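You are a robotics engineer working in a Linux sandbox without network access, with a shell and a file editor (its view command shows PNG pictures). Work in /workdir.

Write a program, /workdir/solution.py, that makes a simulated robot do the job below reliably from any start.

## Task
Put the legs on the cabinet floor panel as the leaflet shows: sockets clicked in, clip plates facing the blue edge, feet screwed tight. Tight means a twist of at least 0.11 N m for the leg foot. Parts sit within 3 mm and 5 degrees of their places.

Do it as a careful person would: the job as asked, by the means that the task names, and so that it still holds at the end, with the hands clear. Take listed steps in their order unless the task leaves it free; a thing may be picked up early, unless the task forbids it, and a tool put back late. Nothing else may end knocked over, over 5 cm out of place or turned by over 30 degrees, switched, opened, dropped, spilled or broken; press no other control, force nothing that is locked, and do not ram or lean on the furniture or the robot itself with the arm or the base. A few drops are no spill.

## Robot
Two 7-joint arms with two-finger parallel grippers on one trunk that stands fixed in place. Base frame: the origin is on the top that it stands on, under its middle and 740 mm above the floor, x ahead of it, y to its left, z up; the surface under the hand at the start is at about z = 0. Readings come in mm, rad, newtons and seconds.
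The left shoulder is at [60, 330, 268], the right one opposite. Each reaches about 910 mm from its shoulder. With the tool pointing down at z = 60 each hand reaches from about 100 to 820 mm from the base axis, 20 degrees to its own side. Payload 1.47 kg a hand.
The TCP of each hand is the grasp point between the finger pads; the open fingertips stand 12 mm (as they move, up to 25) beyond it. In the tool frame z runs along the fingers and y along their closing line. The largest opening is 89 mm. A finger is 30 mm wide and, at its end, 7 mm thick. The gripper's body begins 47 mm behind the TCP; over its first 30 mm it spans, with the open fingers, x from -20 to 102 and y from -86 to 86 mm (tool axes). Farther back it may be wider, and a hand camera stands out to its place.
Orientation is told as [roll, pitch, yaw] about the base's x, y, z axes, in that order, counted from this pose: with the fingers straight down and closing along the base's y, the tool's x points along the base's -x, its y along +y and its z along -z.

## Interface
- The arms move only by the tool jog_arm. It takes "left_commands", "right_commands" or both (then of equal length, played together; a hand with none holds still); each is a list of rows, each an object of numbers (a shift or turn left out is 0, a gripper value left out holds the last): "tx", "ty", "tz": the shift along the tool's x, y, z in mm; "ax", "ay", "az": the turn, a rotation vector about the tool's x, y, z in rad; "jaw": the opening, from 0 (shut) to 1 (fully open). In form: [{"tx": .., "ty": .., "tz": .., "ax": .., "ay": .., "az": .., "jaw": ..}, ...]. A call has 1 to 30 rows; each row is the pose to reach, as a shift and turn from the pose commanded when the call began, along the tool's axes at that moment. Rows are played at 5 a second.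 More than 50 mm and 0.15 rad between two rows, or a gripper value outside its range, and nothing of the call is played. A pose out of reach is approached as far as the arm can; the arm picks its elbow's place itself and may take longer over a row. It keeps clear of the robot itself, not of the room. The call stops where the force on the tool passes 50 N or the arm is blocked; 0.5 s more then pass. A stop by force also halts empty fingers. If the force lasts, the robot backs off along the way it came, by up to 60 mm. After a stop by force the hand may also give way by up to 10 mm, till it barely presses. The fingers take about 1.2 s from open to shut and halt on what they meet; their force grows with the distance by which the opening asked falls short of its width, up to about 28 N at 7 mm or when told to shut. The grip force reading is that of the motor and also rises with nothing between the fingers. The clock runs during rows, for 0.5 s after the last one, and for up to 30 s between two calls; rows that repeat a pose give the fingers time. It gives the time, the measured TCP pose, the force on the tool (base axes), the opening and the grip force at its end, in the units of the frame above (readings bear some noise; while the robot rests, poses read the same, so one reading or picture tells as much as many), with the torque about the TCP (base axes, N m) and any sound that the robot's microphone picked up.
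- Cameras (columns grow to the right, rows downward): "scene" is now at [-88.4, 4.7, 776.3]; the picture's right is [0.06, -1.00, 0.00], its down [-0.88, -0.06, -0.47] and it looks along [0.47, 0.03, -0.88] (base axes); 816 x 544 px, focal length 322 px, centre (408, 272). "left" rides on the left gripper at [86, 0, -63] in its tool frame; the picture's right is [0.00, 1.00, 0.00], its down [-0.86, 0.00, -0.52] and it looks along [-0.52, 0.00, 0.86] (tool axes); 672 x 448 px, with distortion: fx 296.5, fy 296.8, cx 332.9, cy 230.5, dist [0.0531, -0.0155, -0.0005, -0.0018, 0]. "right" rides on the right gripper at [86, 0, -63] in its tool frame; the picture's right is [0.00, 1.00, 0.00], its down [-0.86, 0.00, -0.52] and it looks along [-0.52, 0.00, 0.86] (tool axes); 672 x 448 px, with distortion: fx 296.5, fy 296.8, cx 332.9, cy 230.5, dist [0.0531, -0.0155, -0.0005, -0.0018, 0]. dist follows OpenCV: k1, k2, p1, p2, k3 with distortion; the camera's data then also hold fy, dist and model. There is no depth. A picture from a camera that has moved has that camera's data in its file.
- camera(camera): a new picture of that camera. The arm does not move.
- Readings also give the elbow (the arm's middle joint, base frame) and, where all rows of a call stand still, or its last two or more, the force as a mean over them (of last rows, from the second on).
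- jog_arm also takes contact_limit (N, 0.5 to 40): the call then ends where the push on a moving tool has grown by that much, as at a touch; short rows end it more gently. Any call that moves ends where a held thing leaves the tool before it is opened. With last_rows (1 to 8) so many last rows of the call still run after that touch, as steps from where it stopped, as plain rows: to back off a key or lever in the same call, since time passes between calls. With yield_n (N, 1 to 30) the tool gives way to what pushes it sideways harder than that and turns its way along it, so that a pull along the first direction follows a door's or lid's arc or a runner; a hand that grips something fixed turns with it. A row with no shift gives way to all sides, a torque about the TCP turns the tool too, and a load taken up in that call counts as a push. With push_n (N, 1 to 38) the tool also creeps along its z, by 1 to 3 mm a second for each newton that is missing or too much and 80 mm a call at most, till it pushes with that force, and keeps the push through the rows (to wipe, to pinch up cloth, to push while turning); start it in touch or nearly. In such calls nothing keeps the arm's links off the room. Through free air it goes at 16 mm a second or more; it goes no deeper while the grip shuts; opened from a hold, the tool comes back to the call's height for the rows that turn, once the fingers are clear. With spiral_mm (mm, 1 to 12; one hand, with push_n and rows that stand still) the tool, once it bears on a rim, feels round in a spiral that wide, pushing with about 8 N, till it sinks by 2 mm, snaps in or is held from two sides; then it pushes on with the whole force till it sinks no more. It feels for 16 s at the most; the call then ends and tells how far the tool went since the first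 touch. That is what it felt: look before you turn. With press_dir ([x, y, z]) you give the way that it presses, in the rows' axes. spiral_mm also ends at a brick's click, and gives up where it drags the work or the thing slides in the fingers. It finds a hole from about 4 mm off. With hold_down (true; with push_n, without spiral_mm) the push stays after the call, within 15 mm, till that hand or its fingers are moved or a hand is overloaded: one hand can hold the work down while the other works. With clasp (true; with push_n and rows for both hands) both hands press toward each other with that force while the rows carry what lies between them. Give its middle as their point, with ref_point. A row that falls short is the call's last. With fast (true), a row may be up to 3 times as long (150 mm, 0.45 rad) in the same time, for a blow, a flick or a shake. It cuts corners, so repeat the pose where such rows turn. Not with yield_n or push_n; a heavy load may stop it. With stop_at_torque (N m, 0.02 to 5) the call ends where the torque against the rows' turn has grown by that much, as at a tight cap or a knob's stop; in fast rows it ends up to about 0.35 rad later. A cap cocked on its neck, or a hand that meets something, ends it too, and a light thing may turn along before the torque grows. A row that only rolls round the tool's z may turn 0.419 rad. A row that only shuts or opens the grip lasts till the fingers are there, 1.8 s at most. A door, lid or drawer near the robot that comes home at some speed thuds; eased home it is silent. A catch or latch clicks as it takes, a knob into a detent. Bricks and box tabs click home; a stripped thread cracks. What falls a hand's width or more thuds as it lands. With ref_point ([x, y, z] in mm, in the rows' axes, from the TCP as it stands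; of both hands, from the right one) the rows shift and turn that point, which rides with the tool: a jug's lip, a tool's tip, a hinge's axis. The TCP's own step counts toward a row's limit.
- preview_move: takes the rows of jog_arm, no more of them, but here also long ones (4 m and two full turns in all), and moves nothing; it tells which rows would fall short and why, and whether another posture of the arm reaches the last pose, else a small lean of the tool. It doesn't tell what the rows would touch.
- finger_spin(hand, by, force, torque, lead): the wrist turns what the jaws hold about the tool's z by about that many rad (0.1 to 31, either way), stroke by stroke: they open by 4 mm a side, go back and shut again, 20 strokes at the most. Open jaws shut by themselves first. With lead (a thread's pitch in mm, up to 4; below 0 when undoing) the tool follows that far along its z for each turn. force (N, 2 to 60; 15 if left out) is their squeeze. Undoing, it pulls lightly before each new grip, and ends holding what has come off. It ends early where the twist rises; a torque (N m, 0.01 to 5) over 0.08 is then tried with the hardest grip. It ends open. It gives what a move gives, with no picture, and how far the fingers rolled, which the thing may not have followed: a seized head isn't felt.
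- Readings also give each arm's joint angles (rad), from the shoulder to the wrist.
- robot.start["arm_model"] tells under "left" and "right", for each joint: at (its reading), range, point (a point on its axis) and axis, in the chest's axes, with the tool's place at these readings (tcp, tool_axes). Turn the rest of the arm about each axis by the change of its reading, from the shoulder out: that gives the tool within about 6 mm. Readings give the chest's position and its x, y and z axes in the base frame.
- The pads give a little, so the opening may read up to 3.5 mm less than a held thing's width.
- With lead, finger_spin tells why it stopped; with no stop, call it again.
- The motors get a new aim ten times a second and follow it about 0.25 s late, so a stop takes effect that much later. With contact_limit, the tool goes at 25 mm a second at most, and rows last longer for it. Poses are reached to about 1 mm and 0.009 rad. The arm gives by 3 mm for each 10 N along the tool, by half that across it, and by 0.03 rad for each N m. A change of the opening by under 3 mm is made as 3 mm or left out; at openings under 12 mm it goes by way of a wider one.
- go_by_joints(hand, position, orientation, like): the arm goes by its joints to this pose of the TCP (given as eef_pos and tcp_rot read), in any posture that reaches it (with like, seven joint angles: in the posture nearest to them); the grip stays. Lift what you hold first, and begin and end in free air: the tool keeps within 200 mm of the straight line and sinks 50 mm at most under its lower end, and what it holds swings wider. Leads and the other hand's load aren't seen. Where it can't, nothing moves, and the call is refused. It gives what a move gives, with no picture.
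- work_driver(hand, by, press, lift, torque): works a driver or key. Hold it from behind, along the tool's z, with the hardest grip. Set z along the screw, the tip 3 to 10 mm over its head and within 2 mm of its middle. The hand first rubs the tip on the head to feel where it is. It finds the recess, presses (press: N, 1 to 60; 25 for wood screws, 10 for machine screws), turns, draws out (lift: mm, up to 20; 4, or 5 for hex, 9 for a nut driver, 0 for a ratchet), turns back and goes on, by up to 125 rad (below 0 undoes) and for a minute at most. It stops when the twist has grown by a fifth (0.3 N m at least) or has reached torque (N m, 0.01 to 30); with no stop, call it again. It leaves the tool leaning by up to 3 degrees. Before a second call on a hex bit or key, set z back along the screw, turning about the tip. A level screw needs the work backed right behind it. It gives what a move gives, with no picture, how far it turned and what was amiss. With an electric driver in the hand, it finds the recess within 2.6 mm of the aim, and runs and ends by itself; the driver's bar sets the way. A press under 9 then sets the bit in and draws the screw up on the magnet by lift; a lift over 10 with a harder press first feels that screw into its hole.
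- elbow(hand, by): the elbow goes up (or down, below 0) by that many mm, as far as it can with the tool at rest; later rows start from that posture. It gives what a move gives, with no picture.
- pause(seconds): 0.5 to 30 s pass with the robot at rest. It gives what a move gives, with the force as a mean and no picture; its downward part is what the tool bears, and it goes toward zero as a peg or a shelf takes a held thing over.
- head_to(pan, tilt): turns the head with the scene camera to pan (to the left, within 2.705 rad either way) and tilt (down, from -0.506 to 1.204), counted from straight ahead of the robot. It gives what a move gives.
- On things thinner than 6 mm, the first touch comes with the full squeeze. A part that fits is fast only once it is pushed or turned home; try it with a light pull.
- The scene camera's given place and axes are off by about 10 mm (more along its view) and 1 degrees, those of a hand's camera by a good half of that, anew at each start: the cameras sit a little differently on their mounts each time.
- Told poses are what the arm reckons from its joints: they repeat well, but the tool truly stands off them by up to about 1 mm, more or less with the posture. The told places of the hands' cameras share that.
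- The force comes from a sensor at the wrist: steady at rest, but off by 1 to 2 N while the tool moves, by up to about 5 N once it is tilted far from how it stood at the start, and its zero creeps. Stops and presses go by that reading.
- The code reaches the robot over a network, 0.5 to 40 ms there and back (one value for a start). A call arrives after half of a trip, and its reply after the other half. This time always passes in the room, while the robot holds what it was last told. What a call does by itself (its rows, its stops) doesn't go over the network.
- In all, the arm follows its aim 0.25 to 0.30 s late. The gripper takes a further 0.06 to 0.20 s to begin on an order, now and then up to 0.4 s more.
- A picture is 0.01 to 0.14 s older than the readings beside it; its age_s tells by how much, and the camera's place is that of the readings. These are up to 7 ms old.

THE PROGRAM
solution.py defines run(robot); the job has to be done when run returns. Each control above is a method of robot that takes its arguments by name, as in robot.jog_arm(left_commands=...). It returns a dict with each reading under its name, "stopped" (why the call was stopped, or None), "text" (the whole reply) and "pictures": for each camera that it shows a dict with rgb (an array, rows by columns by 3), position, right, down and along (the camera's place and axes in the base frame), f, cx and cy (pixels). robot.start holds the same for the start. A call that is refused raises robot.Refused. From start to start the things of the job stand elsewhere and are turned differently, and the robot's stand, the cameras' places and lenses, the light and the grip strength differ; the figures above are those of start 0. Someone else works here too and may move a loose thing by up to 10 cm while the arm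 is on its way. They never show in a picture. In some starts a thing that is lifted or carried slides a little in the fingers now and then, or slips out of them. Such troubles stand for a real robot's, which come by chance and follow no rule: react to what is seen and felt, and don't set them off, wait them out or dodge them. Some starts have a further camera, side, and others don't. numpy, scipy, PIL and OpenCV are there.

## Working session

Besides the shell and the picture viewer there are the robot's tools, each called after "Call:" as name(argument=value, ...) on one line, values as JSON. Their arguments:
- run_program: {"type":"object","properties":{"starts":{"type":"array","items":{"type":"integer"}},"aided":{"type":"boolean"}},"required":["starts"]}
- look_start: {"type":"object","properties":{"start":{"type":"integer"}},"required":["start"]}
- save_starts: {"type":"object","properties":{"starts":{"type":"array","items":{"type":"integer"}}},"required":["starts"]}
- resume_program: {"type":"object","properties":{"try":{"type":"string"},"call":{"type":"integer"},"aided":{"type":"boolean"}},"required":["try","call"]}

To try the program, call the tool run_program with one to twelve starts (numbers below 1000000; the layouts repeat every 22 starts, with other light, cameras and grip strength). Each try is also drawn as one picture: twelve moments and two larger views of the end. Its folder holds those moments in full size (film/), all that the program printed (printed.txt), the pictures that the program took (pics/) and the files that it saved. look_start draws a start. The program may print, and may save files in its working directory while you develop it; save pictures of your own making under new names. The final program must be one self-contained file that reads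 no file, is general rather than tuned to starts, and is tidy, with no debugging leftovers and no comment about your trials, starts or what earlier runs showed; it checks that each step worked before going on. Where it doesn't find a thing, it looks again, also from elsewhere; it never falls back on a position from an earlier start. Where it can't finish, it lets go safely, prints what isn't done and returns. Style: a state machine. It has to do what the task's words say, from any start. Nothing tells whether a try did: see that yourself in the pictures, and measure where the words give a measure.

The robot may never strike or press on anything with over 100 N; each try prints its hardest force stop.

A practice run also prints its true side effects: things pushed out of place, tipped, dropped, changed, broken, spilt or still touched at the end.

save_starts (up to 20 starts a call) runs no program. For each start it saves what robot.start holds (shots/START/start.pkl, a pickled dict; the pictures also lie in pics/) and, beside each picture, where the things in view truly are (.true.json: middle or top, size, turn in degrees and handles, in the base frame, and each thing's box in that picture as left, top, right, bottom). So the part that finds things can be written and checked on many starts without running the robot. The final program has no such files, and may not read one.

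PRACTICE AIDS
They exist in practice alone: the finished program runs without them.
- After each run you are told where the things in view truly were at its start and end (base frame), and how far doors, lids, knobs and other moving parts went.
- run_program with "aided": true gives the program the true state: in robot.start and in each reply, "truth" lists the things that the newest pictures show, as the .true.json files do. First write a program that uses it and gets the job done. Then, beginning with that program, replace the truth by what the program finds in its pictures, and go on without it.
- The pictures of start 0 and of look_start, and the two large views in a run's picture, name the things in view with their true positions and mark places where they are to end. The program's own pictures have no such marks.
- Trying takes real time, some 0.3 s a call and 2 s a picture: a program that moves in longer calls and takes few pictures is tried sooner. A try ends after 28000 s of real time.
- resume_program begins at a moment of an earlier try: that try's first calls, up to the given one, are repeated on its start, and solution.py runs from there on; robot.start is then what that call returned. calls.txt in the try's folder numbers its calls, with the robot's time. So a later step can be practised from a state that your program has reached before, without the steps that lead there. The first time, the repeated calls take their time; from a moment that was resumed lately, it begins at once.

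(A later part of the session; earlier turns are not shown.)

```bash
cd /workdir; cat src/g_body.py src/h_arm.py
```

```text
# -------------------------------------------------------------------------- the arms' geometry

MIRROR = {"left": np.array([-1.0, 1, -1, 1, -1, 1, -1]), "right": np.ones(7)}
OUTWARD = {"left": 1, "right": -1}
JOINT_LOW = np.array([-2.9, -1.2, -2.9, 0.15, -2.9, -0.5, -2.9])
JOINT_HIGH = np.array([2.9, 1.9, 2.9, 3.14, 2.9, 2.9, 2.9])
UPPER_ARM, FOREARM, WRIST = np.array([[52.5, 0, 293], [-77.5, 0, 342.5], [-76, 0, 246.8]])
FULL_OPENING = 89.0
FLANGE_TURN = np.diag([-1.0, -1.0, 1.0])


def link_axes(hand, joints):
    """Axes of the shoulder, the upper arm, the forearm, the wrist and the tool."""
    q = joints * MIRROR[hand]
    upper = rot_z(q[0]) @ rot_y(q[1]) @ rot_z(q[2])
    fore = upper @ rot_y(q[3])
    wrist = fore @ rot_z(q[4]) @ rot_y(q[5])
    return rot_z(q[0]), upper, fore, wrist, wrist @ rot_z(q[6]) @ FLANGE_TURN


def tool_pose(hand, joints):
    _, upper, fore, wrist, tool = link_axes(hand, joints)
    return frame(SHOULDER[hand] + upper @ UPPER_ARM + fore @ FOREARM + wrist @ WRIST, tool)


def posture(hand, pose):
    """The joint angles with the least twist of the arm that reach the pose, or None."""
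    reach, flange = pose[:3, 3] - SHOULDER[hand], pose[:3, :3] @ FLANGE_TURN
    lengths = np.linalg.norm(UPPER_ARM), np.linalg.norm(FOREARM)
    best = (0.8, None)
    for swing in np.array([0, 4, -4, 8, -8, 14, -14, 20, -20, 28, -28, 36, -36, 46, -46]) * DEG:
        q7 = wrap(np.pi - heading(flange.T @ reach) + swing)
        wrist = flange @ rot_z(-q7)
        span = wrist.T @ reach - WRIST
        bend = (span @ span - lengths[0] ** 2 - lengths[1] ** 2) / (2 * lengths[0] * lengths[1])
        if abs(bend) > 1:
            continue
        q4 = np.arctan2(UPPER_ARM[0], UPPER_ARM[2]) - np.arctan2(FOREARM[0], FOREARM[2]) + np.arccos(bend)
        rise = (rot_y(-q4) @ UPPER_ARM + FOREARM)[2] / np.hypot(span[0], span[2])
        if abs(rise) > 1:
            continue
        for sign in (1, -1):
            q6 = wrap(sign * np.arccos(rise) - np.arctan2(span[0], span[2]))
            q5 = wrap(heading(rot_y(-q4) @ UPPER_ARM + FOREARM) - heading(rot_y(q6) @ span))
            upper = wrist @ rot_y(-q6) @ rot_z(-q5) @ rot_y(-q4)
            lean = 1 if upper[2, 0] < 0 else -1
            q = np.array([heading(lean * upper[:, 2]), lean * np.arccos(np.clip(upper[2, 2], -1, 1)),
                          np.arctan2(lean * upper[2, 1], -lean * upper[2, 0]), q4, q5, q6, q7])
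            if (q > JOINT_LOW).all() and (q < JOINT_HIGH).all() and q[2] ** 2 + q5 ** 2 < best[0]:
                best = (q[2] ** 2 + q5 ** 2, q * MIRROR[hand])
        if best[0] < 1e-3:
            break
    return best[1]


def balls(centres, radius):
    return np.c_[centres, np.full(len(centres), radius)]


@cache
def hand_balls(opening):
    """Balls (x, y, z, radius) that fill the gripper, in the tool frame; the bulky parts have some slack."""
    pad, tip = opening / 2, finger_reach(opening)
    sides = np.array([-1, 1])
    elbow = np.array([46 + 0.35 * opening, tip - 73 - 0.08 * opening])
    link = np.linspace((pad + 9, tip - 44), elbow, 4)
    return np.vstack([balls(block((-11.5, -4, 4, 11.5), sides * (pad + 3.5), (tip - 3.5,)), 3.6),
                      balls(block((-9, 0, 9), sides * (pad + 7), tip - np.array([15, 25, 35])), 7.5),
                      *[balls(block((-7, 7), sides * y, (z,)), 12) for y, z in link],
                      balls(block((0,), (-40, -14, 14, 40), (-72,)), 26),
                      balls(block((0,), (-25, 25), (-105, -130)), 37),
                      balls(block((0,), (0,), (-165, -200, -235)), 46),
                      balls([[94, 0, -80], [66, 0, -104], [-40, 0, -100]], 28)])


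def arm_balls(hand, joints):
    """Balls that fill the arm: first the column and the shoulder (6), then the upper arm (4), then the rest."""
    shoulder, upper, fore, wrist, _ = link_axes(hand, joints)
    root = SHOULDER[hand]
    elbow = root + upper @ UPPER_ARM
    knee, end = elbow + fore @ (FOREARM * (1, 0, 0.2)), elbow + fore @ FOREARM
    inner = root - 62 * OUTWARD[hand] * shoulder[:, 1]
    outward = OUTWARD[hand] * np.array([[-20.0], [20], [60]])
    return np.vstack([balls(np.linspace(root - 230 * UP, root, 5), 48), balls([inner], 66),
                      balls(np.linspace(inner, elbow, 6)[1:5], 55), balls(elbow + outward * fore[:, 1], 55),
                      balls(np.linspace(knee, end, 5)[:4], 52), balls(end + 0.7 * outward * wrist[:, 1], 50)])


def placed(pose, spheres):
    return np.c_[apply(pose, spheres[:, :3]), spheres[:, 3]]


def ball_gap(first, second):
    return (np.linalg.norm(first[:, None, :3] - second[:, :3], axis=-1) - first[:, 3:] - second[:, 3]).min()


def tool_axes(camera_heading, lean=0.0):
    """Fingers down with the camera toward this heading; a lean above 0 tips the camera's side down."""
    return rot_z(camera_heading + np.pi) @ TOOL_DOWN @ rot_y(-lean)


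def station(hand, outward, radius, height, lean=0.0):
    """A pose at this heading and distance from the arm's foot, with the camera on the far side."""
    angle = outward * OUTWARD[hand]
    return frame(SHOULDER[hand] * (1, 1, 0) + rot_z(angle) @ (radius, 0, height), tool_axes(angle, lean))


def parking(hand):
    return station(hand, 30 * DEG, 270, 350)


def lookout(hand, outward, radius=330):
    """A pose from which the camera looks straight down."""
    return station(hand, outward, radius, 400, -28 * DEG)


@cache
def parked_balls(hand):
    pose = parking(hand)
    return np.vstack([arm_balls(hand, posture(hand, pose)), placed(pose, hand_balls(FULL_OPENING))])


# ------------------------------------------------------------------------------ moving an arm

ROWS_PER_CALL = 18
WAY_MARGIN = 30.0    # the room that a way should have
FLIGHT_GAP = 10.0    # the room that a way by the joints must have
LEAST_GAP = 1.0      # the room that a straight way must have
ROBOT_SLACK = 14.0   # further room between the parts of the robot
LIFTS = ((25, 0), (55, 0), (110, 0), (170, 0), (240, 0), (40, 90), (130, 90))   # up, and out to the open
OPEN_SPOT = np.array([400.0, 0, 0])
GIVE = 0.25          # mm for each N that the hand pushes with, a little less than it truly gives


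class Setback(Exception):
    """A step did not go as planned."""


@dataclass(eq=False)
class Stop:
    """A pose on a route, with its joint angles and what it costs to come by it."""
    pose: np.ndarray
    joints: np.ndarray
    cost: float = 0.0


@cache
def detours(hand):
    """The stops that a route may take in between: none, or one high above the table."""
    poses = [station(hand, outward * DEG, radius, height)
             for outward in (30, -10, -50, -85) for radius in (280, 420, 560) for height in (240, 360)]
    return [[]] + [[Stop(pose, posture(hand, pose))] for pose in poses if posture(hand, pose) is not None]


def toward_open(pose, distance):
    return shifted(pose, distance * unit((OPEN_SPOT - pose[:3, 3]) * (1, 1, 0)))


def way_cost(gaps, least):
    """What the lack of room on a way costs."""
    return np.where(gaps < least, np.inf, np.maximum(WAY_MARGIN - gaps, 0) / 3).sum()


class Arm:
    """One arm with its gripper, its camera and what it holds."""

    def __init__(self, robot, hand, readings):
        self.robot, self.hand, self.readings = robot, hand, readings
        self.eye = Eye()
        self.room = None
        self.load = None           # the part in the fingers, with its pose in the tool frame
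        self.width = 0.0           # the opening with which it was gripped
        self.zero = np.zeros(6)    # force and torque as they read with the hand free
        self.sounds = ""           # what was heard since the hand was last free
        self.barred = []           # poses that the arm failed to reach

    # Readings

    def read(self, name):
        return np.array(self.readings[f"{self.hand}_{name}"], float)

    def pose(self):
        return frame(self.read("eef_pos"), Rotation.from_euler("xyz", self.read("tcp_rot")).as_matrix() @ TOOL_DOWN)

    def opening(self):
        return float(self.read("opening"))

    def wrench(self):
        return np.r_[self.read("contact_force"), self.read("ft_torque")] - self.zero

    def tare(self):
        self.zero, self.sounds = self.zero + self.wrench(), ""

    def holds(self):
        return self.load is not None and self.opening() > self.width - 7

    def distance(self, pose):
        return flat_distance(pose[:3, 3], SHOULDER[self.hand])

    def look(self):
        picture = self.robot.camera(camera=self.hand)["pictures"][self.hand]
        return View(picture, self.eye, self.pose(), self.opening())

    # Plain moves

    def call(self, control, **arguments):
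        """Use one of the robot's controls; tells why the robot stopped, if it did."""
        try:
            reply = getattr(self.robot, control)(**arguments)
        except self.robot.Refused as refusal:
            raise Setback(f"{control} was refused: {refusal}") from None
        self.readings.update(reply)
        self.sounds += str(reply.get("heard") or "")
        if self.load and not self.holds():
            raise Setback(f"the {self.load.kind.name} slipped out of the fingers")
        return reply["stopped"]

    def play(self, rows, **options):
        return self.call("jog_arm", **{f"{self.hand}_commands": rows}, **options)

    def follow(self, poses, **options):
        """Go through the poses; tells why the robot stopped, if it did."""
        for first in range(0, len(poses), ROWS_PER_CALL):
            batch = line(self.pose(), poses[first], 48, 0.14) + poses[first + 1:first + ROWS_PER_CALL]
            steps = [inverse(self.pose()) @ pose for pose in batch]
            stopped = self.play([row(step[:3, 3], turn_vector(step[:3, :3])) for step in steps], **options)
            if stopped:
                return stopped
        return None

    def arrive(self, goal, stopped):
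        if stopped or row_count(self.pose(), goal) > 0.35:
            self.barred.append(goal)
            raise Setback(f"the {self.hand} arm did not arrive: {stopped or 'it fell short'}")

    def go(self, poses):
        """Go through the poses; a hand that sinks goes slowly and stops at a touch."""
        sinks = poses[-1][2, 3] < self.pose()[2, 3] - 8
        self.arrive(poses[-1], self.follow(poses, **({"contact_limit": 8} if sinks else {})))

    def move(self, pose, step=25):
        self.go(line(self.pose(), pose, step))

    def fly(self, pose):
        """Go by the joints, through free air, and end in the plain posture."""
        angles = Rotation.from_matrix(pose[:3, :3] @ TOOL_DOWN).as_euler("xyz")
        try:
            stopped = self.call("go_by_joints", hand=self.hand, position=pose[:3, 3].tolist(),
                                orientation=angles.tolist(), like=posture(self.hand, pose).tolist())
        except Setback:
            if not self.load or self.holds():
                self.barred.append(pose)
            raise
        self.arrive(pose, stopped)

    def grip(self, opening):
        self.play([{"jaw": float(np.clip(opening / FULL_OPENING, 0, 1))}])

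    def release(self, room=12):
        self.load = None
        self.grip(self.opening() + room)

    # Fine moves: the arm's aim moves in whole millimetres, so these count from the aim, not from the reading

    def nudge(self, offsets, **options):
        return self.play([row(offset @ self.pose()[:3, :3]) for offset in offsets], **options)

    def align(self, point, goal):
        """Bring a point of the tool over the goal."""
        for _ in range(3):
            step = np.round(goal - apply(self.pose(), point)) * (1, 1, 0)
            if not step.any():
                break
            self.nudge([step, step])

    def feel(self, offset, step, limit):
        """Shift slowly by the offset; tells whether the hand met something."""
        count = int(np.ceil(np.linalg.norm(offset) / step))
        for rows in np.array_split(np.ones(count), int(np.ceil(count / 30))):
            if self.nudge(np.outer(rows.cumsum(), offset / count), contact_limit=limit):
                return True
        return False

    def lower(self, level, limit):
        """Lower the TCP to this level, past any rubbing, or till the hand bears on something."""
        for _ in range(8):
            depth = self.pose()[2, 3] - level
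            if depth < 1 or not self.feel(-UP * depth, 1, limit):
                break
            self.nudge([-UP * min(1 + limit / 2, 3)] * 3)
            if self.wrench()[2] > 2.5:
                break

    def twist(self, point, torque):
        """Turn clockwise about the upright through a point of the tool; tells whether this torque builds up."""
        axes = self.pose()[:3, :3]
        for _ in range(14):
            wrench = self.wrench()
            if wrench[5] - np.cross(axes @ point / 1000, wrench[:3])[2] > torque:
                return True
            self.play([row((0, 0, 0), -0.5 * DEG * UP @ axes)] * 2, ref_point=point.tolist())
        return False

    def unload(self):
        """Rise till the hand hardly pushes down."""
        for _ in range(5):
            if self.wrench()[2] < 4:
                break
            self.nudge([UP * GIVE * self.wrench()[2]] * 2)

    def withdraw(self):
        """Rise from wherever the hand is, aslant toward the open if the robot itself is in the way."""
        goal = shifted(self.pose(), UP * np.clip(240 - self.pose()[2, 3], 0, 90))
        self.follow(line(self.pose(), goal, 15))
        if row_count(self.pose(), goal) > 0.35:
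            self.follow(line(self.pose(), toward_open(goal, 90), 15), contact_limit=8)

    # Planning

    def hand_gaps(self, poses, opening, skip=(), load=None, floor=0.0):
        """For each pose, the room around the gripper and its load."""
        spheres = hand_balls(opening)
        if load:
            spheres = np.vstack([spheres, balls(apply(load.pose, np.vstack(load.kind.pieces)[::5]), 0)])
        points = np.stack([apply(pose, spheres[:, :3]) for pose in poses])
        return (np.minimum(self.room.gaps(points, skip), points[..., 2] - floor) - spheres[:, 3]).min(1)

    def gaps(self, poses, opening, skip=(), load=None, postures=None, floor=0.0):
        """For each pose, the room around the arm, the other one being parked; none if any pose is out of reach."""
        postures = postures or [posture(self.hand, pose) for pose in poses]
        if any(joints is None for joints in postures) or any(row_count(pose, barred) < 0.7
                                                             for pose in poses for barred in self.barred):
            return np.full(len(poses), -np.inf)
        other = parked_balls(HANDS[1 - HANDS.index(self.hand)])
        arms = np.stack([arm_balls(self.hand, joints) for joints in postures])
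        hands = [placed(pose, hand_balls(opening)) for pose in poses]
        robot = [min(ball_gap(np.vstack([hand, arm]), other), ball_gap(hand, arm[:10]))
                 for arm, hand in zip(arms, hands)]
        return np.min([self.hand_gaps(poses, opening, skip, load, floor), np.array(robot) - ROBOT_SLACK,
                       (self.room.gaps(arms[:, 9:, :3]) - arms[:, 9:, 3]).min(1)], 0)

    def flight_cost(self, start, goal, opening, load):
        """What the way by the joints costs, from one set of joint angles to another."""
        count = int(1.5 * row_count(tool_pose(self.hand, start), tool_pose(self.hand, goal))) + 3
        postures = list(np.linspace(start, goal, count))
        poses = [tool_pose(self.hand, joints) for joints in postures]
        return way_cost(self.gaps(poses, opening, (), load, postures, self.room.canopy()), FLIGHT_GAP)

    def exits(self, pose, joints, opening, load):
        """The stops on straight ways from a pose at which a flight can begin or end."""
        stops = [Stop(pose, joints, 0.0)]
        least = min(LEAST_GAP, self.gaps([pose], opening, (), load, [joints])[0] - 1)
        for up, out in LIFTS:
            stop = toward_open(shifted(pose, UP * up), out)
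            cost = row_count(pose, stop) + way_cost(self.gaps(line(pose, stop, 30), opening, (), load), least)
            stops.append(Stop(stop, posture(self.hand, stop), cost))
        return [stop for stop in stops if stop.cost < np.inf
                and self.gaps([stop.pose], opening, (), load, [stop.joints], self.room.canopy())[0] >= FLIGHT_GAP]

    def route(self, start, goal, opening, load=None, joints=None):
        """A short and roomy way to the goal, or None: the pose to rise to first, and the poses to fly to."""
        ends = [(start, posture(self.hand, start) if joints is None else joints), (goal, posture(self.hand, goal))]
        if any(end[1] is None for end in ends):
            return None
        ups, downs = (self.exits(*end, opening, load) for end in ends)
        ways = [[up, *middle, down] for up in ups for down in downs for middle in detours(self.hand)]
        lengths = [sum(3 + stop.cost for stop in way) + sum(row_count(a.pose, b.pose) for a, b in zip(way, way[1:]))
                   for way in ways]
        known, best = {}, (np.inf, None)
        for index in np.argsort(lengths):
            cost, way = lengths[index], ways[index]
            for a, b in zip(way, way[1:]):
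                if cost < best[0] and (a, b) not in known:
                    known[a, b] = self.flight_cost(a.joints, b.joints, opening, load)
                cost += known.get((a, b), 0)
            if cost < best[0]:
                best = (cost, [stop.pose for stop in way])
        return best[1]

    def travel(self, goal):
        """Go to the goal: straight if it is near, else up, across by the joints, and down."""
        near = row_count(self.pose(), goal) < 2.5
        if not (near and self.gaps(line(self.pose(), goal, 15), self.opening(), load=self.load).min() > FLIGHT_GAP):
            for _ in range(3):
                stops = self.route(self.pose(), goal, self.opening(), self.load, self.read("joint angles"))
                if stops is None:
                    self.barred.append(goal)
                    raise Setback(f"the {self.hand} arm has no free way")
                if row_count(self.pose(), stops[0]) < 0.1:
                    break
                self.move(stops[0])
            for pose in stops[1:]:
                self.fly(pose)
        if row_count(self.pose(), goal) > 0.1:
            self.move(goal)
```

```bash
cd /workdir; cat src/i_plan.py
```

```text
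# --------------------------------------------------------------------------- grips and places

HOVER = 100.0         # how far behind its grip the hand first looks at a part
HOVER_AT_PLACE = 75.0
PLATE_WIDTH = 50.0
STROKE_STEP = 7.5 * DEG
LEANS = np.array([0, 20, -20, 30, -30, 40, -40]) * DEG
SPINS = np.stack([rot_z(angle) for angle in np.arange(0, 360, 5) * DEG])
# Spots for putting a part down, in the panel's frame and from its middle outward.
RESTS = sorted(np.vstack([block((0, -40, 35, -85), (0, -45, 45, -80, 80), (PANEL_TOP,)),
                          block((0, -80, 80), (-300, 300, -380, 380), (0,))]), key=np.linalg.norm)


@dataclass
class Grip:
    """A way of gripping a part; the pose is the tool's, in the part's frame."""
    kind: Kind
    pose: np.ndarray
    width: float
    lean: float
    drawback: float = 0.0
    opening: float = 0.0
    room: float = 0.0

    def load(self):
        """The part as it lies in the fingers."""
        return Part(self.kind, inverse(self.pose))


def backed(pose, distance):
    return pose @ frame((0, 0, -distance))


def grip_from_above(kind, closing, lean=0.0, middle=0.0, width=None):
    """The two grips that close along this heading, around a point that far from the part's axis."""
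    width = width or kind.width
    tips = max(kind.tips, (17.5 if kind is SOCKET else 3.5) + 15 * abs(np.sin(lean)))
    place = rot_z(closing) @ (middle, 0, tips)
    drawback = 8 * abs(lean) + 3 * (width != kind.width) + (15 * abs(np.cos(closing)) if width == CLIP.width else 0)
    poses = [backed(frame(place, tool_axes(closing + side, lean)), finger_reach(width)) for side in (QUARTER, -QUARTER)]
    return [Grip(kind, pose, width, lean, drawback) for pose in poses]


def grips_across(kind, leans):
    """Grips across an upright part, with which it can be set into its place."""
    closings = QUARTER + np.arange(-16, 17, 8) * DEG if kind is CLIP else np.arange(0, 180, 10) * DEG
    return [grip for closing in closings for lean in leans for grip in grip_from_above(kind, closing, lean)]


def any_grips(kind):
    """All grips on an upright part; a clip can also be taken lengthwise, or by its wall with one finger inside."""
    ways = grips_across(kind, LEANS)
    if kind is CLIP:
        ways += [grip for lean in LEANS for grip in grip_from_above(kind, 0, lean, 7, 56)]
        walls = [(0, 24, 22)] + [(side * angle * DEG, 18.6, 11) for side in (1, -1) for angle in (70, 80, 90)]
        ways += [grip for closing, middle, width in walls for grip in grip_from_above(kind, closing, 0, middle, width)]
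    return ways


def grips_around(part):
    """Grips on a part that lies in any way: the fingers close level and lean as far as they can."""
    grips = []
    for closing, middle, width in part.kind.holds:
        closing = part.pose[:3, :3] @ closing
        down = unit(closing * closing[2] - UP)
        for side in (closing, -closing) if abs(closing[2]) < 0.2 else ():
            for lean in np.arange(-60, 51, 10) * DEG:
                centre = frame(apply(part.pose, middle), np.stack([np.cross(side, down), side, down], 1) @ rot_y(-lean))
                for tips in ((0, 0, 12), (7, 0, 6), (-7, 0, 6)):
                    pose = inverse(part.pose) @ backed(centre @ frame(tips), finger_reach(width))
                    x, y, z = apply(inverse(pose), part.kind.corners).T
                    if np.abs(y[(np.abs(x) < 17) & (z < finger_reach(width) + 2)]).max(initial=0) < width / 2 + 1.5:
                        off_centre = abs(tips[0]) / 2 + abs(middle[2] - part.kind.height / 2) / 10
                        grips.append(Grip(part.kind, pose, width, lean, 5 * lean ** 2 + off_centre))
    return grips


def awkwardness(arm, pose):
    """A cost for the turn of the camera toward the arm's own shoulder."""
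    return 1.5 * abs(wrap(yaw_of(pose) - heading(pose[:3, 3] - SHOULDER[arm.hand])))


def lift_way(pose):
    raised = shifted(pose, UP * 25)
    return line(pose, raised, 13) + line(raised, backed(raised, HOVER - 25), 25)


def clearing_distance(grip):
    """How far behind the grip the part still lies ahead of the open fingertips."""
    return finger_reach(grip.opening) + 10 - apply(inverse(grip.pose), grip.kind.corners)[:, 2].min()


def grip_is_free(arm, part, grip):
    pose = part.pose @ grip.pose
    return (arm.gaps([pose] + line(pose, backed(pose, HOVER), 20), grip.opening, [part]).min() > 1.5
            and arm.gaps(lift_way(pose)[1:], grip.width, [part], grip.load()).min() > 1.5)


def grip_is_reached(arm, part, grip):
    """Whether the arm has a way to the grip, and away from it with its load."""
    pose = part.pose @ grip.pose
    return (arm.route(parking(arm.hand), backed(pose, HOVER), grip.opening)
            and arm.route(lift_way(pose)[-1], parking(arm.hand), grip.width, grip.load()))


def best_grip(arm, part, ways, suits=lambda grip: True):
    """Of these grips, the one with the most room around it that the arm can make and that suits, or None."""
    if arm.distance(part.pose) > 850:
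        return None
    options = []
    for width in {grip.width for grip in ways}:
        alike = [grip for grip in ways if grip.width == width]
        for slack in (14, 7):
            gaps = arm.hand_gaps([part.pose @ grip.pose for grip in alike], width + slack, [part])
            options += [replace(grip, opening=width + slack, room=min(gap, 10) + slack / 2)
                        for grip, gap in zip(alike, gaps) if gap > 1.5]
    options.sort(key=lambda grip: awkwardness(arm, part.pose @ grip.pose) + grip.drawback - grip.room
                 + 20 * part.was_tried(backed(part.pose @ grip.pose, HOVER)))
    return next((grip for grip in options if posture(arm.hand, part.pose @ grip.pose) is not None
                 and grip_is_free(arm, part, grip) and suits(grip) and grip_is_reached(arm, part, grip)), None)


def viewpoint(arm, part, offset=0.0):
    """A pose from which the arm sees the part from a new side, or None."""
    poses = []
    for distance in (140, 210):
        for lean in np.array([15, 0, 30, -20, -35]) * DEG:
            around = [backed(frame(part.middle(), tool_axes(side + offset, lean)), distance)
                      for side in np.arange(8) * 45 * DEG]
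            poses += sorted(around, key=lambda pose: awkwardness(arm, pose))
    return next((pose for pose in poses if not part.was_tried(pose) and arm.gaps([pose], arm.opening())[0] > FLIGHT_GAP
                 and arm.route(arm.pose(), pose, arm.opening())), None)


def seat_pose(room, kind, hole):
    """Where a part belongs; a leg lies square with its socket and a clip's plate faces the blue edge."""
    if kind is LEG:
        return shifted(room.fitted(SOCKET, hole).pose, UP * (LEG.seat - SOCKET.seat))
    return room.hole(hole) @ frame(UP * kind.seat, rot_z(np.pi))


def best_turn(arm, load, hole):
    """The turn about its axis with which the arm can best set the load into its place, or None."""
    kind, room = load.kind, arm.room
    options = []
    for angle in {CLIP: [0.0], FOOT: np.arange(12) * 30 * DEG}.get(kind, np.arange(4) * QUARTER):
        home = seat_pose(room, kind, hole) @ frame(axes=rot_z(angle)) @ inverse(load.pose)
        way = line(shifted(home, UP * (kind.rim - kind.seat + HOVER_AT_PLACE)), home, 30)
        gap = arm.gaps(way, kind.width + 12, room.stack(hole)).min()
        if gap > 3:
            off_panel = flat_distance(apply(home, (86, 0, 0)), room.panel[:3, 3])
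            options.append((awkwardness(arm, home) + off_panel / 15 - min(gap, 25), angle))
    return min(options)[1] if options else None


def servers(arms, kind, hole):
    """The arms that can set a part into this place, each with its lean; upright hands if there are any."""
    for lean in (0, 30 * DEG, 40 * DEG, 20 * DEG):
        closings = np.array([90, 74, 106] if kind is CLIP else [0, 30, 60]) * DEG
        loads = [grip.load() for closing in closings for grip in grip_from_above(kind, closing, lean)]
        able = [(arm, lean) for arm in arms if any(best_turn(arm, load, hole) is not None for load in loads)]
        if able:
            return able
    return []


def direct_way(openings, parts):
    """The first way of taking one of the parts straight to a place: arm, part, grip and hole; or None."""
    for hole, arm, lean in openings:
        for part in parts:
            grip = best_grip(arm, part, grips_across(part.kind, [lean]),
                             lambda grip: best_turn(arm, grip.load(), hole) is not None)
            if grip:
                return arm, part, grip, hole
    return None


def relay_way(arms, parts):
    """The first way of taking one of the parts at all, to put it down where it is easier to take; or None."""
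    for part in parts:
        for arm in sorted(arms, key=lambda arm: arm.distance(part.pose)):
            grip = best_grip(arm, part, any_grips(part.kind))
            if grip:
                return arm, part, grip, None
    return None


def lowest_level(arm, home):
    """How low the TCP may go in setting the load into its place; with a clip, the leg may meet the palm first."""
    poses = [shifted(home, UP * rise) for rise in range(-2, 30)]
    free = arm.hand_gaps(poses, arm.opening()) > 0.5 if arm.load.kind is CLIP else [True]
    return poses[np.argmax(free)][2, 3]


def stroke_range(arm, turned, opening, hole):
    """The angles between which the hand can turn about a leg; turned(angle, rise) gives its pose."""
    def limit(step):
        angle = 0.0
        while abs(angle) < 150 * DEG and arm.gaps([turned(angle + step, rise) for rise in (0, 10)], opening,
                                                  arm.room.stack(hole)).min() > 4:
            angle += step
        return angle

    first, last = limit(STROKE_STEP), limit(-STROKE_STEP)
    first = min(first, max(90 * DEG, last + 180 * DEG))
    return first, max(last, first - 180 * DEG)


def turning_grip(arm, clip, seat):
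    """The tool's pose, in a fitted clip's frame, for turning it into its seat; or None.

    The fingers take the ends of the plate from the front, or else the ring from behind."""
    for lean in np.array([0, 10, 20, 30, 40, -30, -40, -50]) * DEG:
        for side in (1, -1):
            tips = (42 - 15 * lean if lean >= 0 else 0, 0, 6 + 15 * abs(np.sin(lean)) if lean >= 0 else 11)
            grip = backed(frame(tips, tool_axes(QUARTER * (1 - side), side * lean)), finger_reach(PLATE_WIDTH))
            stops = [backed(clip @ grip, HOVER), clip @ grip, seat @ grip, backed(seat @ grip, HOVER)]
            way = [pose for start, goal in zip(stops, stops[1:]) for pose in line(start, goal, 20)]
            if arm.gaps(way, PLATE_WIDTH + 14, [part for part in arm.room.parts if part.kind is CLIP]).min() > 1:
                return grip
    return None


def laid_axes(load, width, lie):
    """The load's axes when it is laid down in this way, or None if the hand would be in the way."""
    options = lie @ SPINS[:1 if load.kind is CLIP else None]
    ups = options[:, 2] @ load.pose[:3, :3].T
    axes = options[np.argmin(ups[:, 2] + np.abs(ups[:, 1]))]
    home = load.kind.resting(axes, np.zeros(3)) @ inverse(load.pose)
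    spheres = placed(home, hand_balls(width + 16))
    return axes if home[2, 2] < -0.4 and (spheres[:, 2] - spheres[:, 3]).min() > 2.5 else None


def free_rests(arm, load, width, lie):
    """Poses, on the panel or beside it, in which the arm can lay its load down in this way."""
    room, kind, axes = arm.room, load.kind, laid_axes(load, width, lie)
    space = 50 if stands(lie) else 70
    for spot in apply(room.panel, RESTS) if axes is not None else ():
        if room.beyond_rim(spot) > -60 or room.gaps(spot[None] + UP * 80)[0] < space or any(
                part.gaps(spot[None] + UP * 10)[0] < space for part in room.parts):
            continue
        rests = [kind.resting(rot_z(angle) @ axes, spot) for angle in np.arange(0, 360, 15) * DEG]
        ways = ([rest @ inverse(load.pose)] + lift_way(rest @ inverse(load.pose))
                for rest in sorted(rests, key=lambda rest: awkwardness(arm, rest @ inverse(load.pose))))
        free = (way[0] @ load.pose for way in ways if arm.gaps(way, width + 16).min() > 2
                and arm.route(parking(arm.hand), way[-1], width, load))
        yield from islice(free, 1 if kind is not CLIP and abs(lie[2, 2]) > 0.9 else None)


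def righting_way(arms, part, lies):
    """A way of taking a fallen part so that it can be laid down in the first of these lies possible; or None."""
    grips = grips_around(part)
    for lie in lies:
        laid = [(grip, laid_axes(grip.load(), grip.width, lie)) for grip in grips]
        ways = [replace(grip, drawback=grip.drawback + 10 * (axes @ grip.pose[:3, 2])[2])
                for grip, axes in laid if axes is not None]
        for arm in sorted(arms, key=lambda arm: arm.distance(part.pose)):
            grip = best_grip(arm, part, ways, lambda grip: list(islice(free_rests(arm, grip.load(), grip.width, lie), 1)))
            if grip:
                return arm, part, grip, None
    return None


def best_rest(arm, arms, openings):
    """The most upright pose in which the arm can put its load down, if possible to be taken on from there; or None."""
    kind = arm.load.kind
    for index, lie in enumerate(kind.lies):
        first = None
        for rest in islice(free_rests(arm, arm.load, arm.width, lie), 60):
            first = rest if first is None else first
            if (direct_way(openings, [Part(kind, levelled(kind, rest))]) if lie[2, 2] > 0.9
                    else righting_way(arms, Part(kind, rest), kind.lies[:min(index, 3)])):
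                return rest
        if first is not None:
            return first
    return None
```

```bash
cd /workdir; cat src/j_job.py
```

```text
# ------------------------------------------------------------------------------------- the job

SURVEY_HEADINGS = np.array([35, -5, -45, -80]) * DEG
THREAD_LEAD = 3 / (2 * np.pi)    # per rad
STROKE_TWIST, TIGHT = 0.3, 0.22  # N m: the twist at which a stroke ends, and the least that counts as tight
SEATED = 4.0                     # how far above its place a part may seem to be
LIMITS = {"setback": 40, "survey": 3, "search": 12, "inspect": 40, "relay": 30, "aim": 3, "trim": 3, "regrip": 3}


class Job:
    """The state machine: each state does its step and returns the next state."""

    def __init__(self, robot):
        readings = dict(robot.start)
        self.arms = [Arm(robot, hand, readings) for hand in HANDS]
        self.counts = Counter()
        self.views = []       # the pictures that the room is mapped from
        self.room = None
        self.openings = []    # hole, arm and lean for the places that are due next
        self.arm = None       # the arm at work
        self.part = None      # the part that it works on
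        self.grip = None
        self.hole = None      # where the part goes; None if it is only put down on the panel
        self.seat = None      # the part's place, as the last picture showed it
        self.home = None      # the tool's pose when it holds the part in that place
        self.seen = None      # the part's pose, as the last picture showed it

    def run(self):
        state = self.survey
        while state:
            try:
                state = state()
            except Setback as setback:
                print("Setback:", setback)
                state = self.recover if self.allows("setback") else self.finish
        steps = [f"{kind.name} {hole + 1}" for kind, hole in self.open_steps()]
        print("Not done: " + ", ".join(steps) if steps else "All parts are fitted.")

    # Bookkeeping

    def allows(self, what):
        self.counts[what] += 1
        return self.counts[what] <= LIMITS[what]

    def open_steps(self):
        done = [(part.kind, part.hole) for part in self.room.parts if part.done] if self.room else []
        return [(kind, hole) for kind in KINDS for hole in range(kind.count) if (kind, hole) not in done]

    def note_fitted(self):
        """List the part as being in its place, to be checked there."""
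        self.part = Part(self.part.kind, seat_pose(self.room, self.part.kind, self.hole), hole=self.hole)
        self.room.parts.append(self.part)

    # Shared moves

    def park(self, arm):
        if row_count(arm.pose(), parking(arm.hand)) > 0.5:
            arm.grip(FULL_OPENING)
            arm.travel(parking(arm.hand))

    def take_over(self, arm):
        for other in self.arms:
            if other is not arm:
                self.park(other)
        self.arm = arm

    def sweep(self, round_number):
        """Pictures of the whole table, in each round from other places."""
        views = []
        for arm in self.arms:
            for outward in SURVEY_HEADINGS + (0, 15, -15)[round_number % 3] * DEG:
                arm.fly(lookout(arm.hand, outward, 330 + 60 * (round_number % 2)))
                views.append(arm.look())
            arm.fly(parking(arm.hand))
            views.append(arm.look())
        return views

    def close_on(self, pose, distance, width):
        """From that far behind the pose, feel the way to it and close the fingers."""
        arm, above = self.arm, backed(pose, distance)
        arm.move(above)
        arm.align(np.zeros(3), above[:3, 3])
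        arm.tare()
        if arm.feel(pose[:3, 2] * (pose[2, 3] - arm.pose()[2, 3]) / pose[2, 2], 4, 6):
            raise Setback(f"the fingers met something on their way to the {self.part.kind.name}")
        arm.grip(0)
        if not width - 5 < arm.opening() < width + 3:
            raise Setback(f"the fingers did not close on the {self.part.kind.name}")

    def take_load(self, pose):
        """The part, at this pose, is now in the fingers."""
        self.room.parts.remove(self.part)
        self.arm.load = Part(self.part.kind, inverse(self.arm.pose()) @ pose)
        self.arm.width = self.arm.opening()

    # Measuring

    def hidden(self, view, but=None):
        mask = self.room.hidden(view, but)
        if self.arm.load:
            mask |= view.cover([apply(view.tool, piece) for piece in self.arm.load.pieces()], 5)
        return mask

    def look_around(self):
        view = self.arm.look()
        self.room.take_in(view, self.hidden(view))
        return view

    def measure_load(self, view):
        """Find how the part lies in the fingers now: as before, slid along its axis, or moved in any way."""
        load, looks = self.arm.load, [(view, view.fingers)]
        kind, pose = load.kind, view.tool @ load.pose
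        pivot = view.tool @ frame((0, 0, 14), rot_y(np.arctan2(load.pose[0, 2], load.pose[2, 2])))
        twist = {LEG: 0.3, CLIP: 0.05}.get(kind, 0)
        still = ranked(fit_part(looks, kind, pose @ frame(axes=rot_z(spin * DEG)), pivot, (0.5, 1, 0.4, 0, 0.004, twist),
                                (6, 4, 2.5, 2.5)) for spin in (range(0, 90, 18) if kind is LEG else (0,)))[0]
        pose = pose @ frame(axes=rot_z(yaw_of(inverse(pose) @ still.pose)))
        slid = fit_part(looks, kind, pose, pivot, (0.5, 1, 5, 0, 0.008, twist), (16, 8, 4, 2.5, 2.5))
        moved = fit_part(looks, kind, pose, pivot, (3, 1, 4, 0, 0.08, twist), (24, 16, 8, 4, 2.5))
        fit = ranked([still, replace(slid, score=slid.score - 0.06), replace(moved, score=moved.score - 0.2)])[0]
        load.pose, load.score = inverse(view.tool) @ fit.pose, fit.score

    def measure_place(self, view):
        """The motion that takes the hole from where it is mapped to where this view shows it."""
        near = self.room.hole(self.hole)[:3, 3] + UP * PANEL_TOP
        return refit_panel(view, self.room.panel, near, self.hidden(view)) @ inverse(self.room.panel)

    def measure_fitted(self, view, motion, part):
        """Fit a part that is in its place, or has stuck on the way there."""
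        kind, hidden = part.kind, self.hidden(view, part)
        spread = (0.8, 0.8, 2, 0.01, 0.01, 0.2) if kind is CLIP else (0.4, 0.4, 3, 0.01, 0.01, 0)
        fits = []
        for height in np.arange(0, kind.rim - kind.seat + 4, 7):
            for yaw in np.array([0, 15, -15, 30, -30] if kind is CLIP else [0]) * DEG:
                pose = motion @ part.pose @ frame(UP * height, rot_z(yaw))
                fits.append(fit_part([(view, hidden)], kind, pose, pose, spread))
                fits[-1].score -= 0.005 * height
        fit = ranked(fits)[0]
        if kind is SOCKET:
            fit.pose = square_yaw(view, fit.pose, hidden)
        return fit

    # States: finding things

    def survey(self):
        """Find the panel, calibrate the cameras on it and list the parts."""
        if not self.allows("survey"):
            return self.finish
        for arm in self.arms:
            arm.move(shifted(arm.pose(), UP * max(0, 350 - arm.pose()[2, 3])))
            arm.fly(parking(arm.hand))
        self.views = self.sweep(self.counts["survey"] - 1)
        high = [view for view in self.views if view.axes[2, 2] < -0.95]
        panel, contrast = search_panel(high)
        panel, agreement = calibrate(high, panel)
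        if contrast < 0.3 or agreement < 0.6:
            raise Setback("the panel was not found")
        self.map_room(face_blue_edge(high, panel))
        return self.calibrate_closely

    def map_room(self, panel):
        for view in self.views:
            view.refresh()
        self.room = Room(panel, find_leaflet(self.views, panel), find_table(self.views, panel))
        for view in self.views:
            self.room.take_in(view, self.room.hidden(view))
        for arm in self.arms:
            arm.room = self.room

    def calibrate_closely(self):
        """Look at the panel from near by and from all sides, for an exact calibration."""
        for arm in self.arms:
            self.take_over(arm)
            for angle, back in ((0, 40), (90, 60), (135, 20), (-90, 60), (-135, 20)):
                pose = self.room.panel @ frame(axes=rot_z(angle * DEG)) @ frame((-back, 0, 200), tool_axes(0))
                if arm.gaps([pose], FULL_OPENING)[0] > WAY_MARGIN and arm.route(arm.pose(), pose, FULL_OPENING):
                    arm.travel(pose)
                    self.views.append(arm.look())
        self.map_room(calibrate(self.views, self.room.panel)[0])
        self.views = []
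        return self.choose

    def search(self):
        """Look over the whole table again."""
        if not self.allows("search"):
            return self.finish
        for arm in self.arms:
            arm.barred = []
            self.park(arm)
        self.room.take_in_strays(self.sweep(self.counts["search"]))
        return self.choose

    def inspect(self):
        """Look at a doubtful thing from three sides, to find out what it is and how it lies."""
        if not self.allows("inspect"):
            return self.finish
        room, views = self.room, []
        thing = next(part for part in room.parts if part.doubtful)
        target = Part(thing.kind, thing.pose)
        for arm in sorted(self.arms, key=lambda arm: arm.distance(thing.pose)):
            while len(views) < 3 and (pose := viewpoint(arm, target, self.counts["inspect"])) is not None:
                self.take_over(arm)
                arm.grip(FULL_OPENING)
                arm.travel(pose)
                target.tried.append(pose)
                views.append(arm.look())
        looks = [(view, room.explained(view, thing)) for view in views]
        room.parts.remove(thing)
        fits = ranked(fit_fallen(looks, kind, thing.middle()) for kind in dict(self.open_steps()) if looks)
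        if fits and fits[0].score > 0.45:
            part = replace(fits[0], tried=thing.tried)
            part.pose = levelled(part.kind, part.pose) if stands(part.pose) else part.pose
            room.parts = [old for old in room.parts if old not in room.overlapping(part)] + [part]
        return self.choose

    def choose(self):
        """Settle on the next part, the hand that takes it and the place where it goes."""
        steps = self.open_steps()
        if not steps:
            return self.finish
        if any(part.doubtful for part in self.room.parts):
            return self.inspect
        kind = steps[0][0]
        parts = sorted(self.room.loose(kind), key=lambda part: (part.pose[2, 3] < 10, -part.score))
        standing = [part for part in parts if stands(part.pose)]
        able = {hole: servers(self.arms, kind, hole) for other, hole in steps if other is kind}
        self.openings = sorted(((hole, arm, lean) for hole in able for arm, lean in able[hole]),
                               key=lambda option: (len(able[option[0]]), option[1] is not self.arm,
                                                   option[1].distance(self.room.hole(option[0]))))
        rightings = (righting_way(self.arms, part, kind.lies) for part in parts if part not in standing)
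        way = (next(filter(None, rightings), None) or direct_way(self.openings, standing)
               or relay_way(self.arms, standing[::-1]))
        if not way or way[3] is None and not self.allows("relay"):
            return self.search
        arm, self.part, self.grip, self.hole = way
        self.home = None
        for what in ("aim", "trim", "regrip"):
            self.counts[what] = 0
        self.take_over(arm)
        return self.pick

    # States: carrying

    def pick(self):
        """Look at the part from above and once more just before the fingers pass it, then lift it."""
        arm, part, grip = self.arm, self.part, self.grip
        arm.grip(grip.opening)
        arm.travel(backed(part.pose @ grip.pose, HOVER))
        part.tried.append(arm.pose())
        clear = clearing_distance(grip)
        for close in (False, True):
            expected = part.pose
            view = arm.look() if close else self.look_around()
            listed = part in self.room.parts and part.kind is grip.kind
            fit = fit_resting(view, part.kind, part.pose, self.hidden(view, part))
            part.doubtful = listed and fit.score < 0.35
            if listed and not part.doubtful:
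                # The turn of a standing leg is that of its tenon, which does not matter for the grip.
                part.pose = frame(fit.pose[:3, 3], expected[:3, :3]) if part.kind is LEG and stands(expected) else fit.pose
            if not listed or part.doubtful or not grip_is_free(arm, part, grip):
                arm.move(backed(expected @ grip.pose, HOVER))
                if close:
                    self.look_around()
                return self.choose
            if not close:
                arm.move(backed(part.pose @ grip.pose, clear))
        self.close_on(part.pose @ grip.pose, clear, grip.width)
        self.take_load(part.pose)
        arm.load.pose[1, 3] = inverse(grip.pose)[1, 3]
        arm.go(lift_way(arm.pose()))
        self.measure_load(arm.look())
        return self.put_down if self.hole is None else self.aim

    def put_down(self):
        """Put the part down, as nearly upright as the grip allows, where it is easier to take."""
        arm = self.arm
        self.hole = self.home = None
        rest = best_rest(arm, self.arms, self.openings)
        if rest is None:
            return self.finish
        arm.travel(lift_way(rest @ inverse(arm.load.pose))[-1])
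        self.measure_load(arm.look())
        home = rest @ inverse(arm.load.pose)
        arm.go(lift_way(home)[::-1][:-1])
        arm.tare()
        arm.feel(-UP * 18, 4, 4)
        arm.feel(-UP * 14, 1, 2.5)
        self.room.parts.append(Part(arm.load.kind, rest, seen_from=1000, doubtful=not stands(rest)))
        arm.release()
        arm.move(backed(arm.pose(), HOVER))
        return self.choose

    def aim(self):
        """Carry the part over its place and measure both in one picture."""
        arm, room, kind = self.arm, self.room, self.arm.load.kind
        self.home = None
        angle = best_turn(arm, arm.load, self.hole)
        if angle is None or not self.allows("aim"):
            return self.put_down
        seat = seat_pose(room, kind, self.hole) @ frame(axes=rot_z(angle))
        arm.travel(shifted(seat, UP * (kind.rim - kind.seat + HOVER_AT_PLACE)) @ inverse(arm.load.pose))
        view = arm.look()
        self.measure_load(view)
        motion = self.measure_place(view)
        seat, held = motion @ seat, arm.pose() @ arm.load.pose
        if kind is LEG:
            socket = self.measure_fitted(view, motion, room.fitted(SOCKET, self.hole)).pose
            seat = frame((*socket[:2, 3], seat[2, 3]), rot_z(yaw_of(held) + wrap(yaw_of(socket) - yaw_of(held), QUARTER)))
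        elif kind is not CLIP:
            seat = frame(seat[:3, 3], rot_z(yaw_of(held)))
        self.seat, self.home = seat, seat @ inverse(arm.load.pose)
        return self.insert

    # States: fitting

    def insert(self):
        """Lower the part by feel; where it meets the rim, the torque tells which way to shift it."""
        arm, kind, held = self.arm, self.arm.load.kind, self.arm.load.pose
        rise = UP * (kind.rim - kind.seat + 4)
        lowest = lowest_level(arm, self.home)
        if kind is CLIP:
            arm.move(shifted(self.home, rise + UP * 28))
            arm.feel(-UP * 28, 3, 3)
        else:
            arm.move(shifted(self.home, rise))
        for _ in range(4):
            arm.align(held[:3, 3], self.seat[:3, 3])
            arm.tare()
            arm.lower(lowest, 4 if kind in (SOCKET, FOOT) else 8 if kind is LEG else 2.5)
            if arm.pose()[2, 3] < max(lowest + 2.5, self.home[2, 3] + kind.slack):
                return {SOCKET: self.click, FOOT: self.start_thread}.get(kind, self.let_go)
            force, torque = arm.wrench()[:3], 1000 * arm.wrench()[3:]
            torque -= np.cross(arm.pose()[:3, :3] @ held[:3, 3], force)
            toward_contact = unit(np.cross(UP, torque))
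            self.seat = shifted(self.seat, toward_contact if kind in (CLIP, FOOT) else -toward_contact)
            arm.nudge([UP * (self.home[2, 3] + rise[2] + 2 - arm.pose()[2, 3]) * share for share in (0.5, 1)])
            if kind is LEG and abs(torque[2]) > 20:
                self.seat = self.seat @ frame(axes=rot_z(2.5 * DEG * np.sign(torque[2])))
                arm.move(shifted(self.seat, rise) @ inverse(held))
        raise Setback(f"the {kind.name} did not go in")

    def click(self):
        """Push the socket home, giving way sideways between the pushes."""
        arm = self.arm
        for push in (25, 32, 38, 38, 38):
            if "snap" not in arm.sounds:
                arm.nudge([0.1 * arm.wrench()[:3] * (1, 1, 0)])
                arm.play([row((0, 0, 0))] * 8, push_n=push, press_dir=(-UP @ arm.pose()[:3, :3]).tolist())
        if "snap" not in arm.sounds:
            arm.nudge([-UP, -2 * UP, -2 * UP])
        if "snap" not in arm.sounds:
            raise Setback("the socket did not click")
        return self.let_go

    def let_go(self):
        """Leave the part in its place."""
        arm = self.arm
        arm.unload()
        self.note_fitted()
        self.part.fast = "snap" in arm.sounds
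        arm.release(10)
        arm.move(shifted(arm.pose(), UP * 90))
        return self.check

    def start_thread(self):
        """Leave the foot resting on its thread."""
        arm = self.arm
        arm.unload()
        self.note_fitted()
        self.seen = shifted(self.seat, UP * (arm.pose()[2, 3] - self.home[2, 3]))
        arm.release()
        return self.screw

    def screw(self):
        """Turn the foot down its thread, stroke by stroke, till it is tight."""
        arm, foot = self.arm, self.part
        axis, opening, held = self.seat[:3, 3], FOOT.width + 12, inverse(self.home) @ self.seat
        height = self.seen[2, 3] - axis[2]

        def turned(angle, rise):
            return frame(axis + UP * max(rise, 0), rot_z(angle)) @ frame(-axis) @ self.home

        first, last = stroke_range(arm, turned, opening, self.hole)
        stroke, angle = np.arange(first, last - 0.01, -STROKE_STEP), 0.0
        arm.move(turned(angle, height))
        for _ in range(int(12 * np.pi / max(first - last, 0.5))):
            arm.go([turned(step, height) for step in np.arange(angle, first + 0.01, STROKE_STEP)])
            arm.align(held[:3, 3], axis)
            arm.tare()
            arm.grip(0)
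            if arm.opening() < FOOT.width - 5:
                raise Setback("the fingers did not close on the foot")
            poses = [turned(step, height - (first - step) * THREAD_LEAD) for step in stroke]
            foot.fast = bool(arm.follow(poses, stop_at_torque=STROKE_TWIST)) and arm.twist(held[:3, 3], TIGHT)
            angle = stroke[np.argmin([row_count(arm.pose(), pose) for pose in poses])]
            height -= (first - angle) * THREAD_LEAD
            arm.grip(opening)
            if foot.fast:
                break
        arm.move(shifted(arm.pose(), UP * 90))
        return self.check

    def trim(self):
        """Turn a clip so that its plate faces the blue edge."""
        for arm in sorted(self.arms, key=lambda arm: arm is not self.arm):
            grip = turning_grip(arm, self.seen, self.seat)
            if grip is not None:
                self.take_over(arm)
                arm.grip(PLATE_WIDTH + 14)
                arm.travel(backed(self.seen @ grip, HOVER))
                self.close_on(self.seen @ grip, 28, PLATE_WIDTH)
                arm.follow(line(arm.pose(), self.seat @ grip, 2, 0.03) + [self.seat @ grip])
                arm.release()
                arm.move(backed(self.seat @ grip, HOVER))
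                break
        return self.check

    def regrip(self):
        """Take hold again of a part that has not gone home."""
        arm, kind = self.arm, self.part.kind
        pose = shifted(self.home, UP * (self.seen[2, 3] - self.seat[2, 3]))
        arm.grip(kind.width + 12)
        arm.travel(shifted(pose, UP * 70))
        if kind is FOOT:
            return self.screw
        self.close_on(pose, 60, kind.width)
        self.take_load(self.seen)
        arm.move(shifted(arm.pose(), UP * (kind.rim - kind.seat + 40)), 10)
        self.counts["aim"] = 0
        return self.aim

    def check(self):
        """See whether the part sits in its place."""
        part, view = self.part, self.arm.look()
        motion = self.measure_place(view)
        fit = self.measure_fitted(view, motion, part)
        self.seen, seat = fit.pose, motion @ part.pose
        if fit.score < 0.45:
            part.tried.append(view.tool)
            pose = viewpoint(self.arm, part) if len(part.tried) < 3 else None
            if pose is not None:
                self.arm.travel(pose)
                return self.check
            self.room.parts.remove(part)
            self.home = None
            return self.search
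        if self.seen[2, 3] > seat[2, 3] + SEATED or part.kind in (SOCKET, FOOT) and not part.fast:
            return self.regrip if self.allows("regrip") else self.finish
        if part.kind is CLIP and abs(yaw_of(inverse(seat) @ self.seen)) > (2 + 0.8 * self.counts["trim"]) * DEG:
            self.seat = seat
            return self.trim if self.allows("trim") else self.finish
        if part.kind is SOCKET:
            part.pose = frame(part.pose[:3, 3], rot_z(yaw_of(self.seen)))
        part.done, self.home = True, None
        return self.choose

    # States: setbacks and the end

    def recover(self):
        """Get the hand clear and find out how things stand."""
        arm = self.arm
        if arm is None:
            return self.survey
        lost = arm.load is not None and not arm.holds()
        if lost:
            arm.load = None
        arm.unload()
        if not arm.load and arm.opening() > 5:
            arm.release()
        arm.withdraw()
        if self.views:
            return self.calibrate_closely
        if arm.load:
            return self.put_down if self.hole is None else self.aim
        arm.grip(FULL_OPENING)
        if self.home is not None:
            if self.part not in self.room.parts:
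                self.note_fitted()
            return self.check
        if self.part in self.room.loose():
            self.part.doubtful = True
        return self.search if lost else self.choose

    def finish(self):
        """Set down whatever is still held and take the hands away."""
        for arm in self.arms:
            with suppress(Setback):
                if arm.holds():
                    arm.tare()
                    arm.lower(20, 3)
                    arm.release()
                    arm.move(backed(arm.pose(), HOVER))
            arm.load, arm.barred = None, []
            with suppress(Setback):
                if self.room:
                    self.park(arm)


def run(robot):
    Job(robot).run()
```

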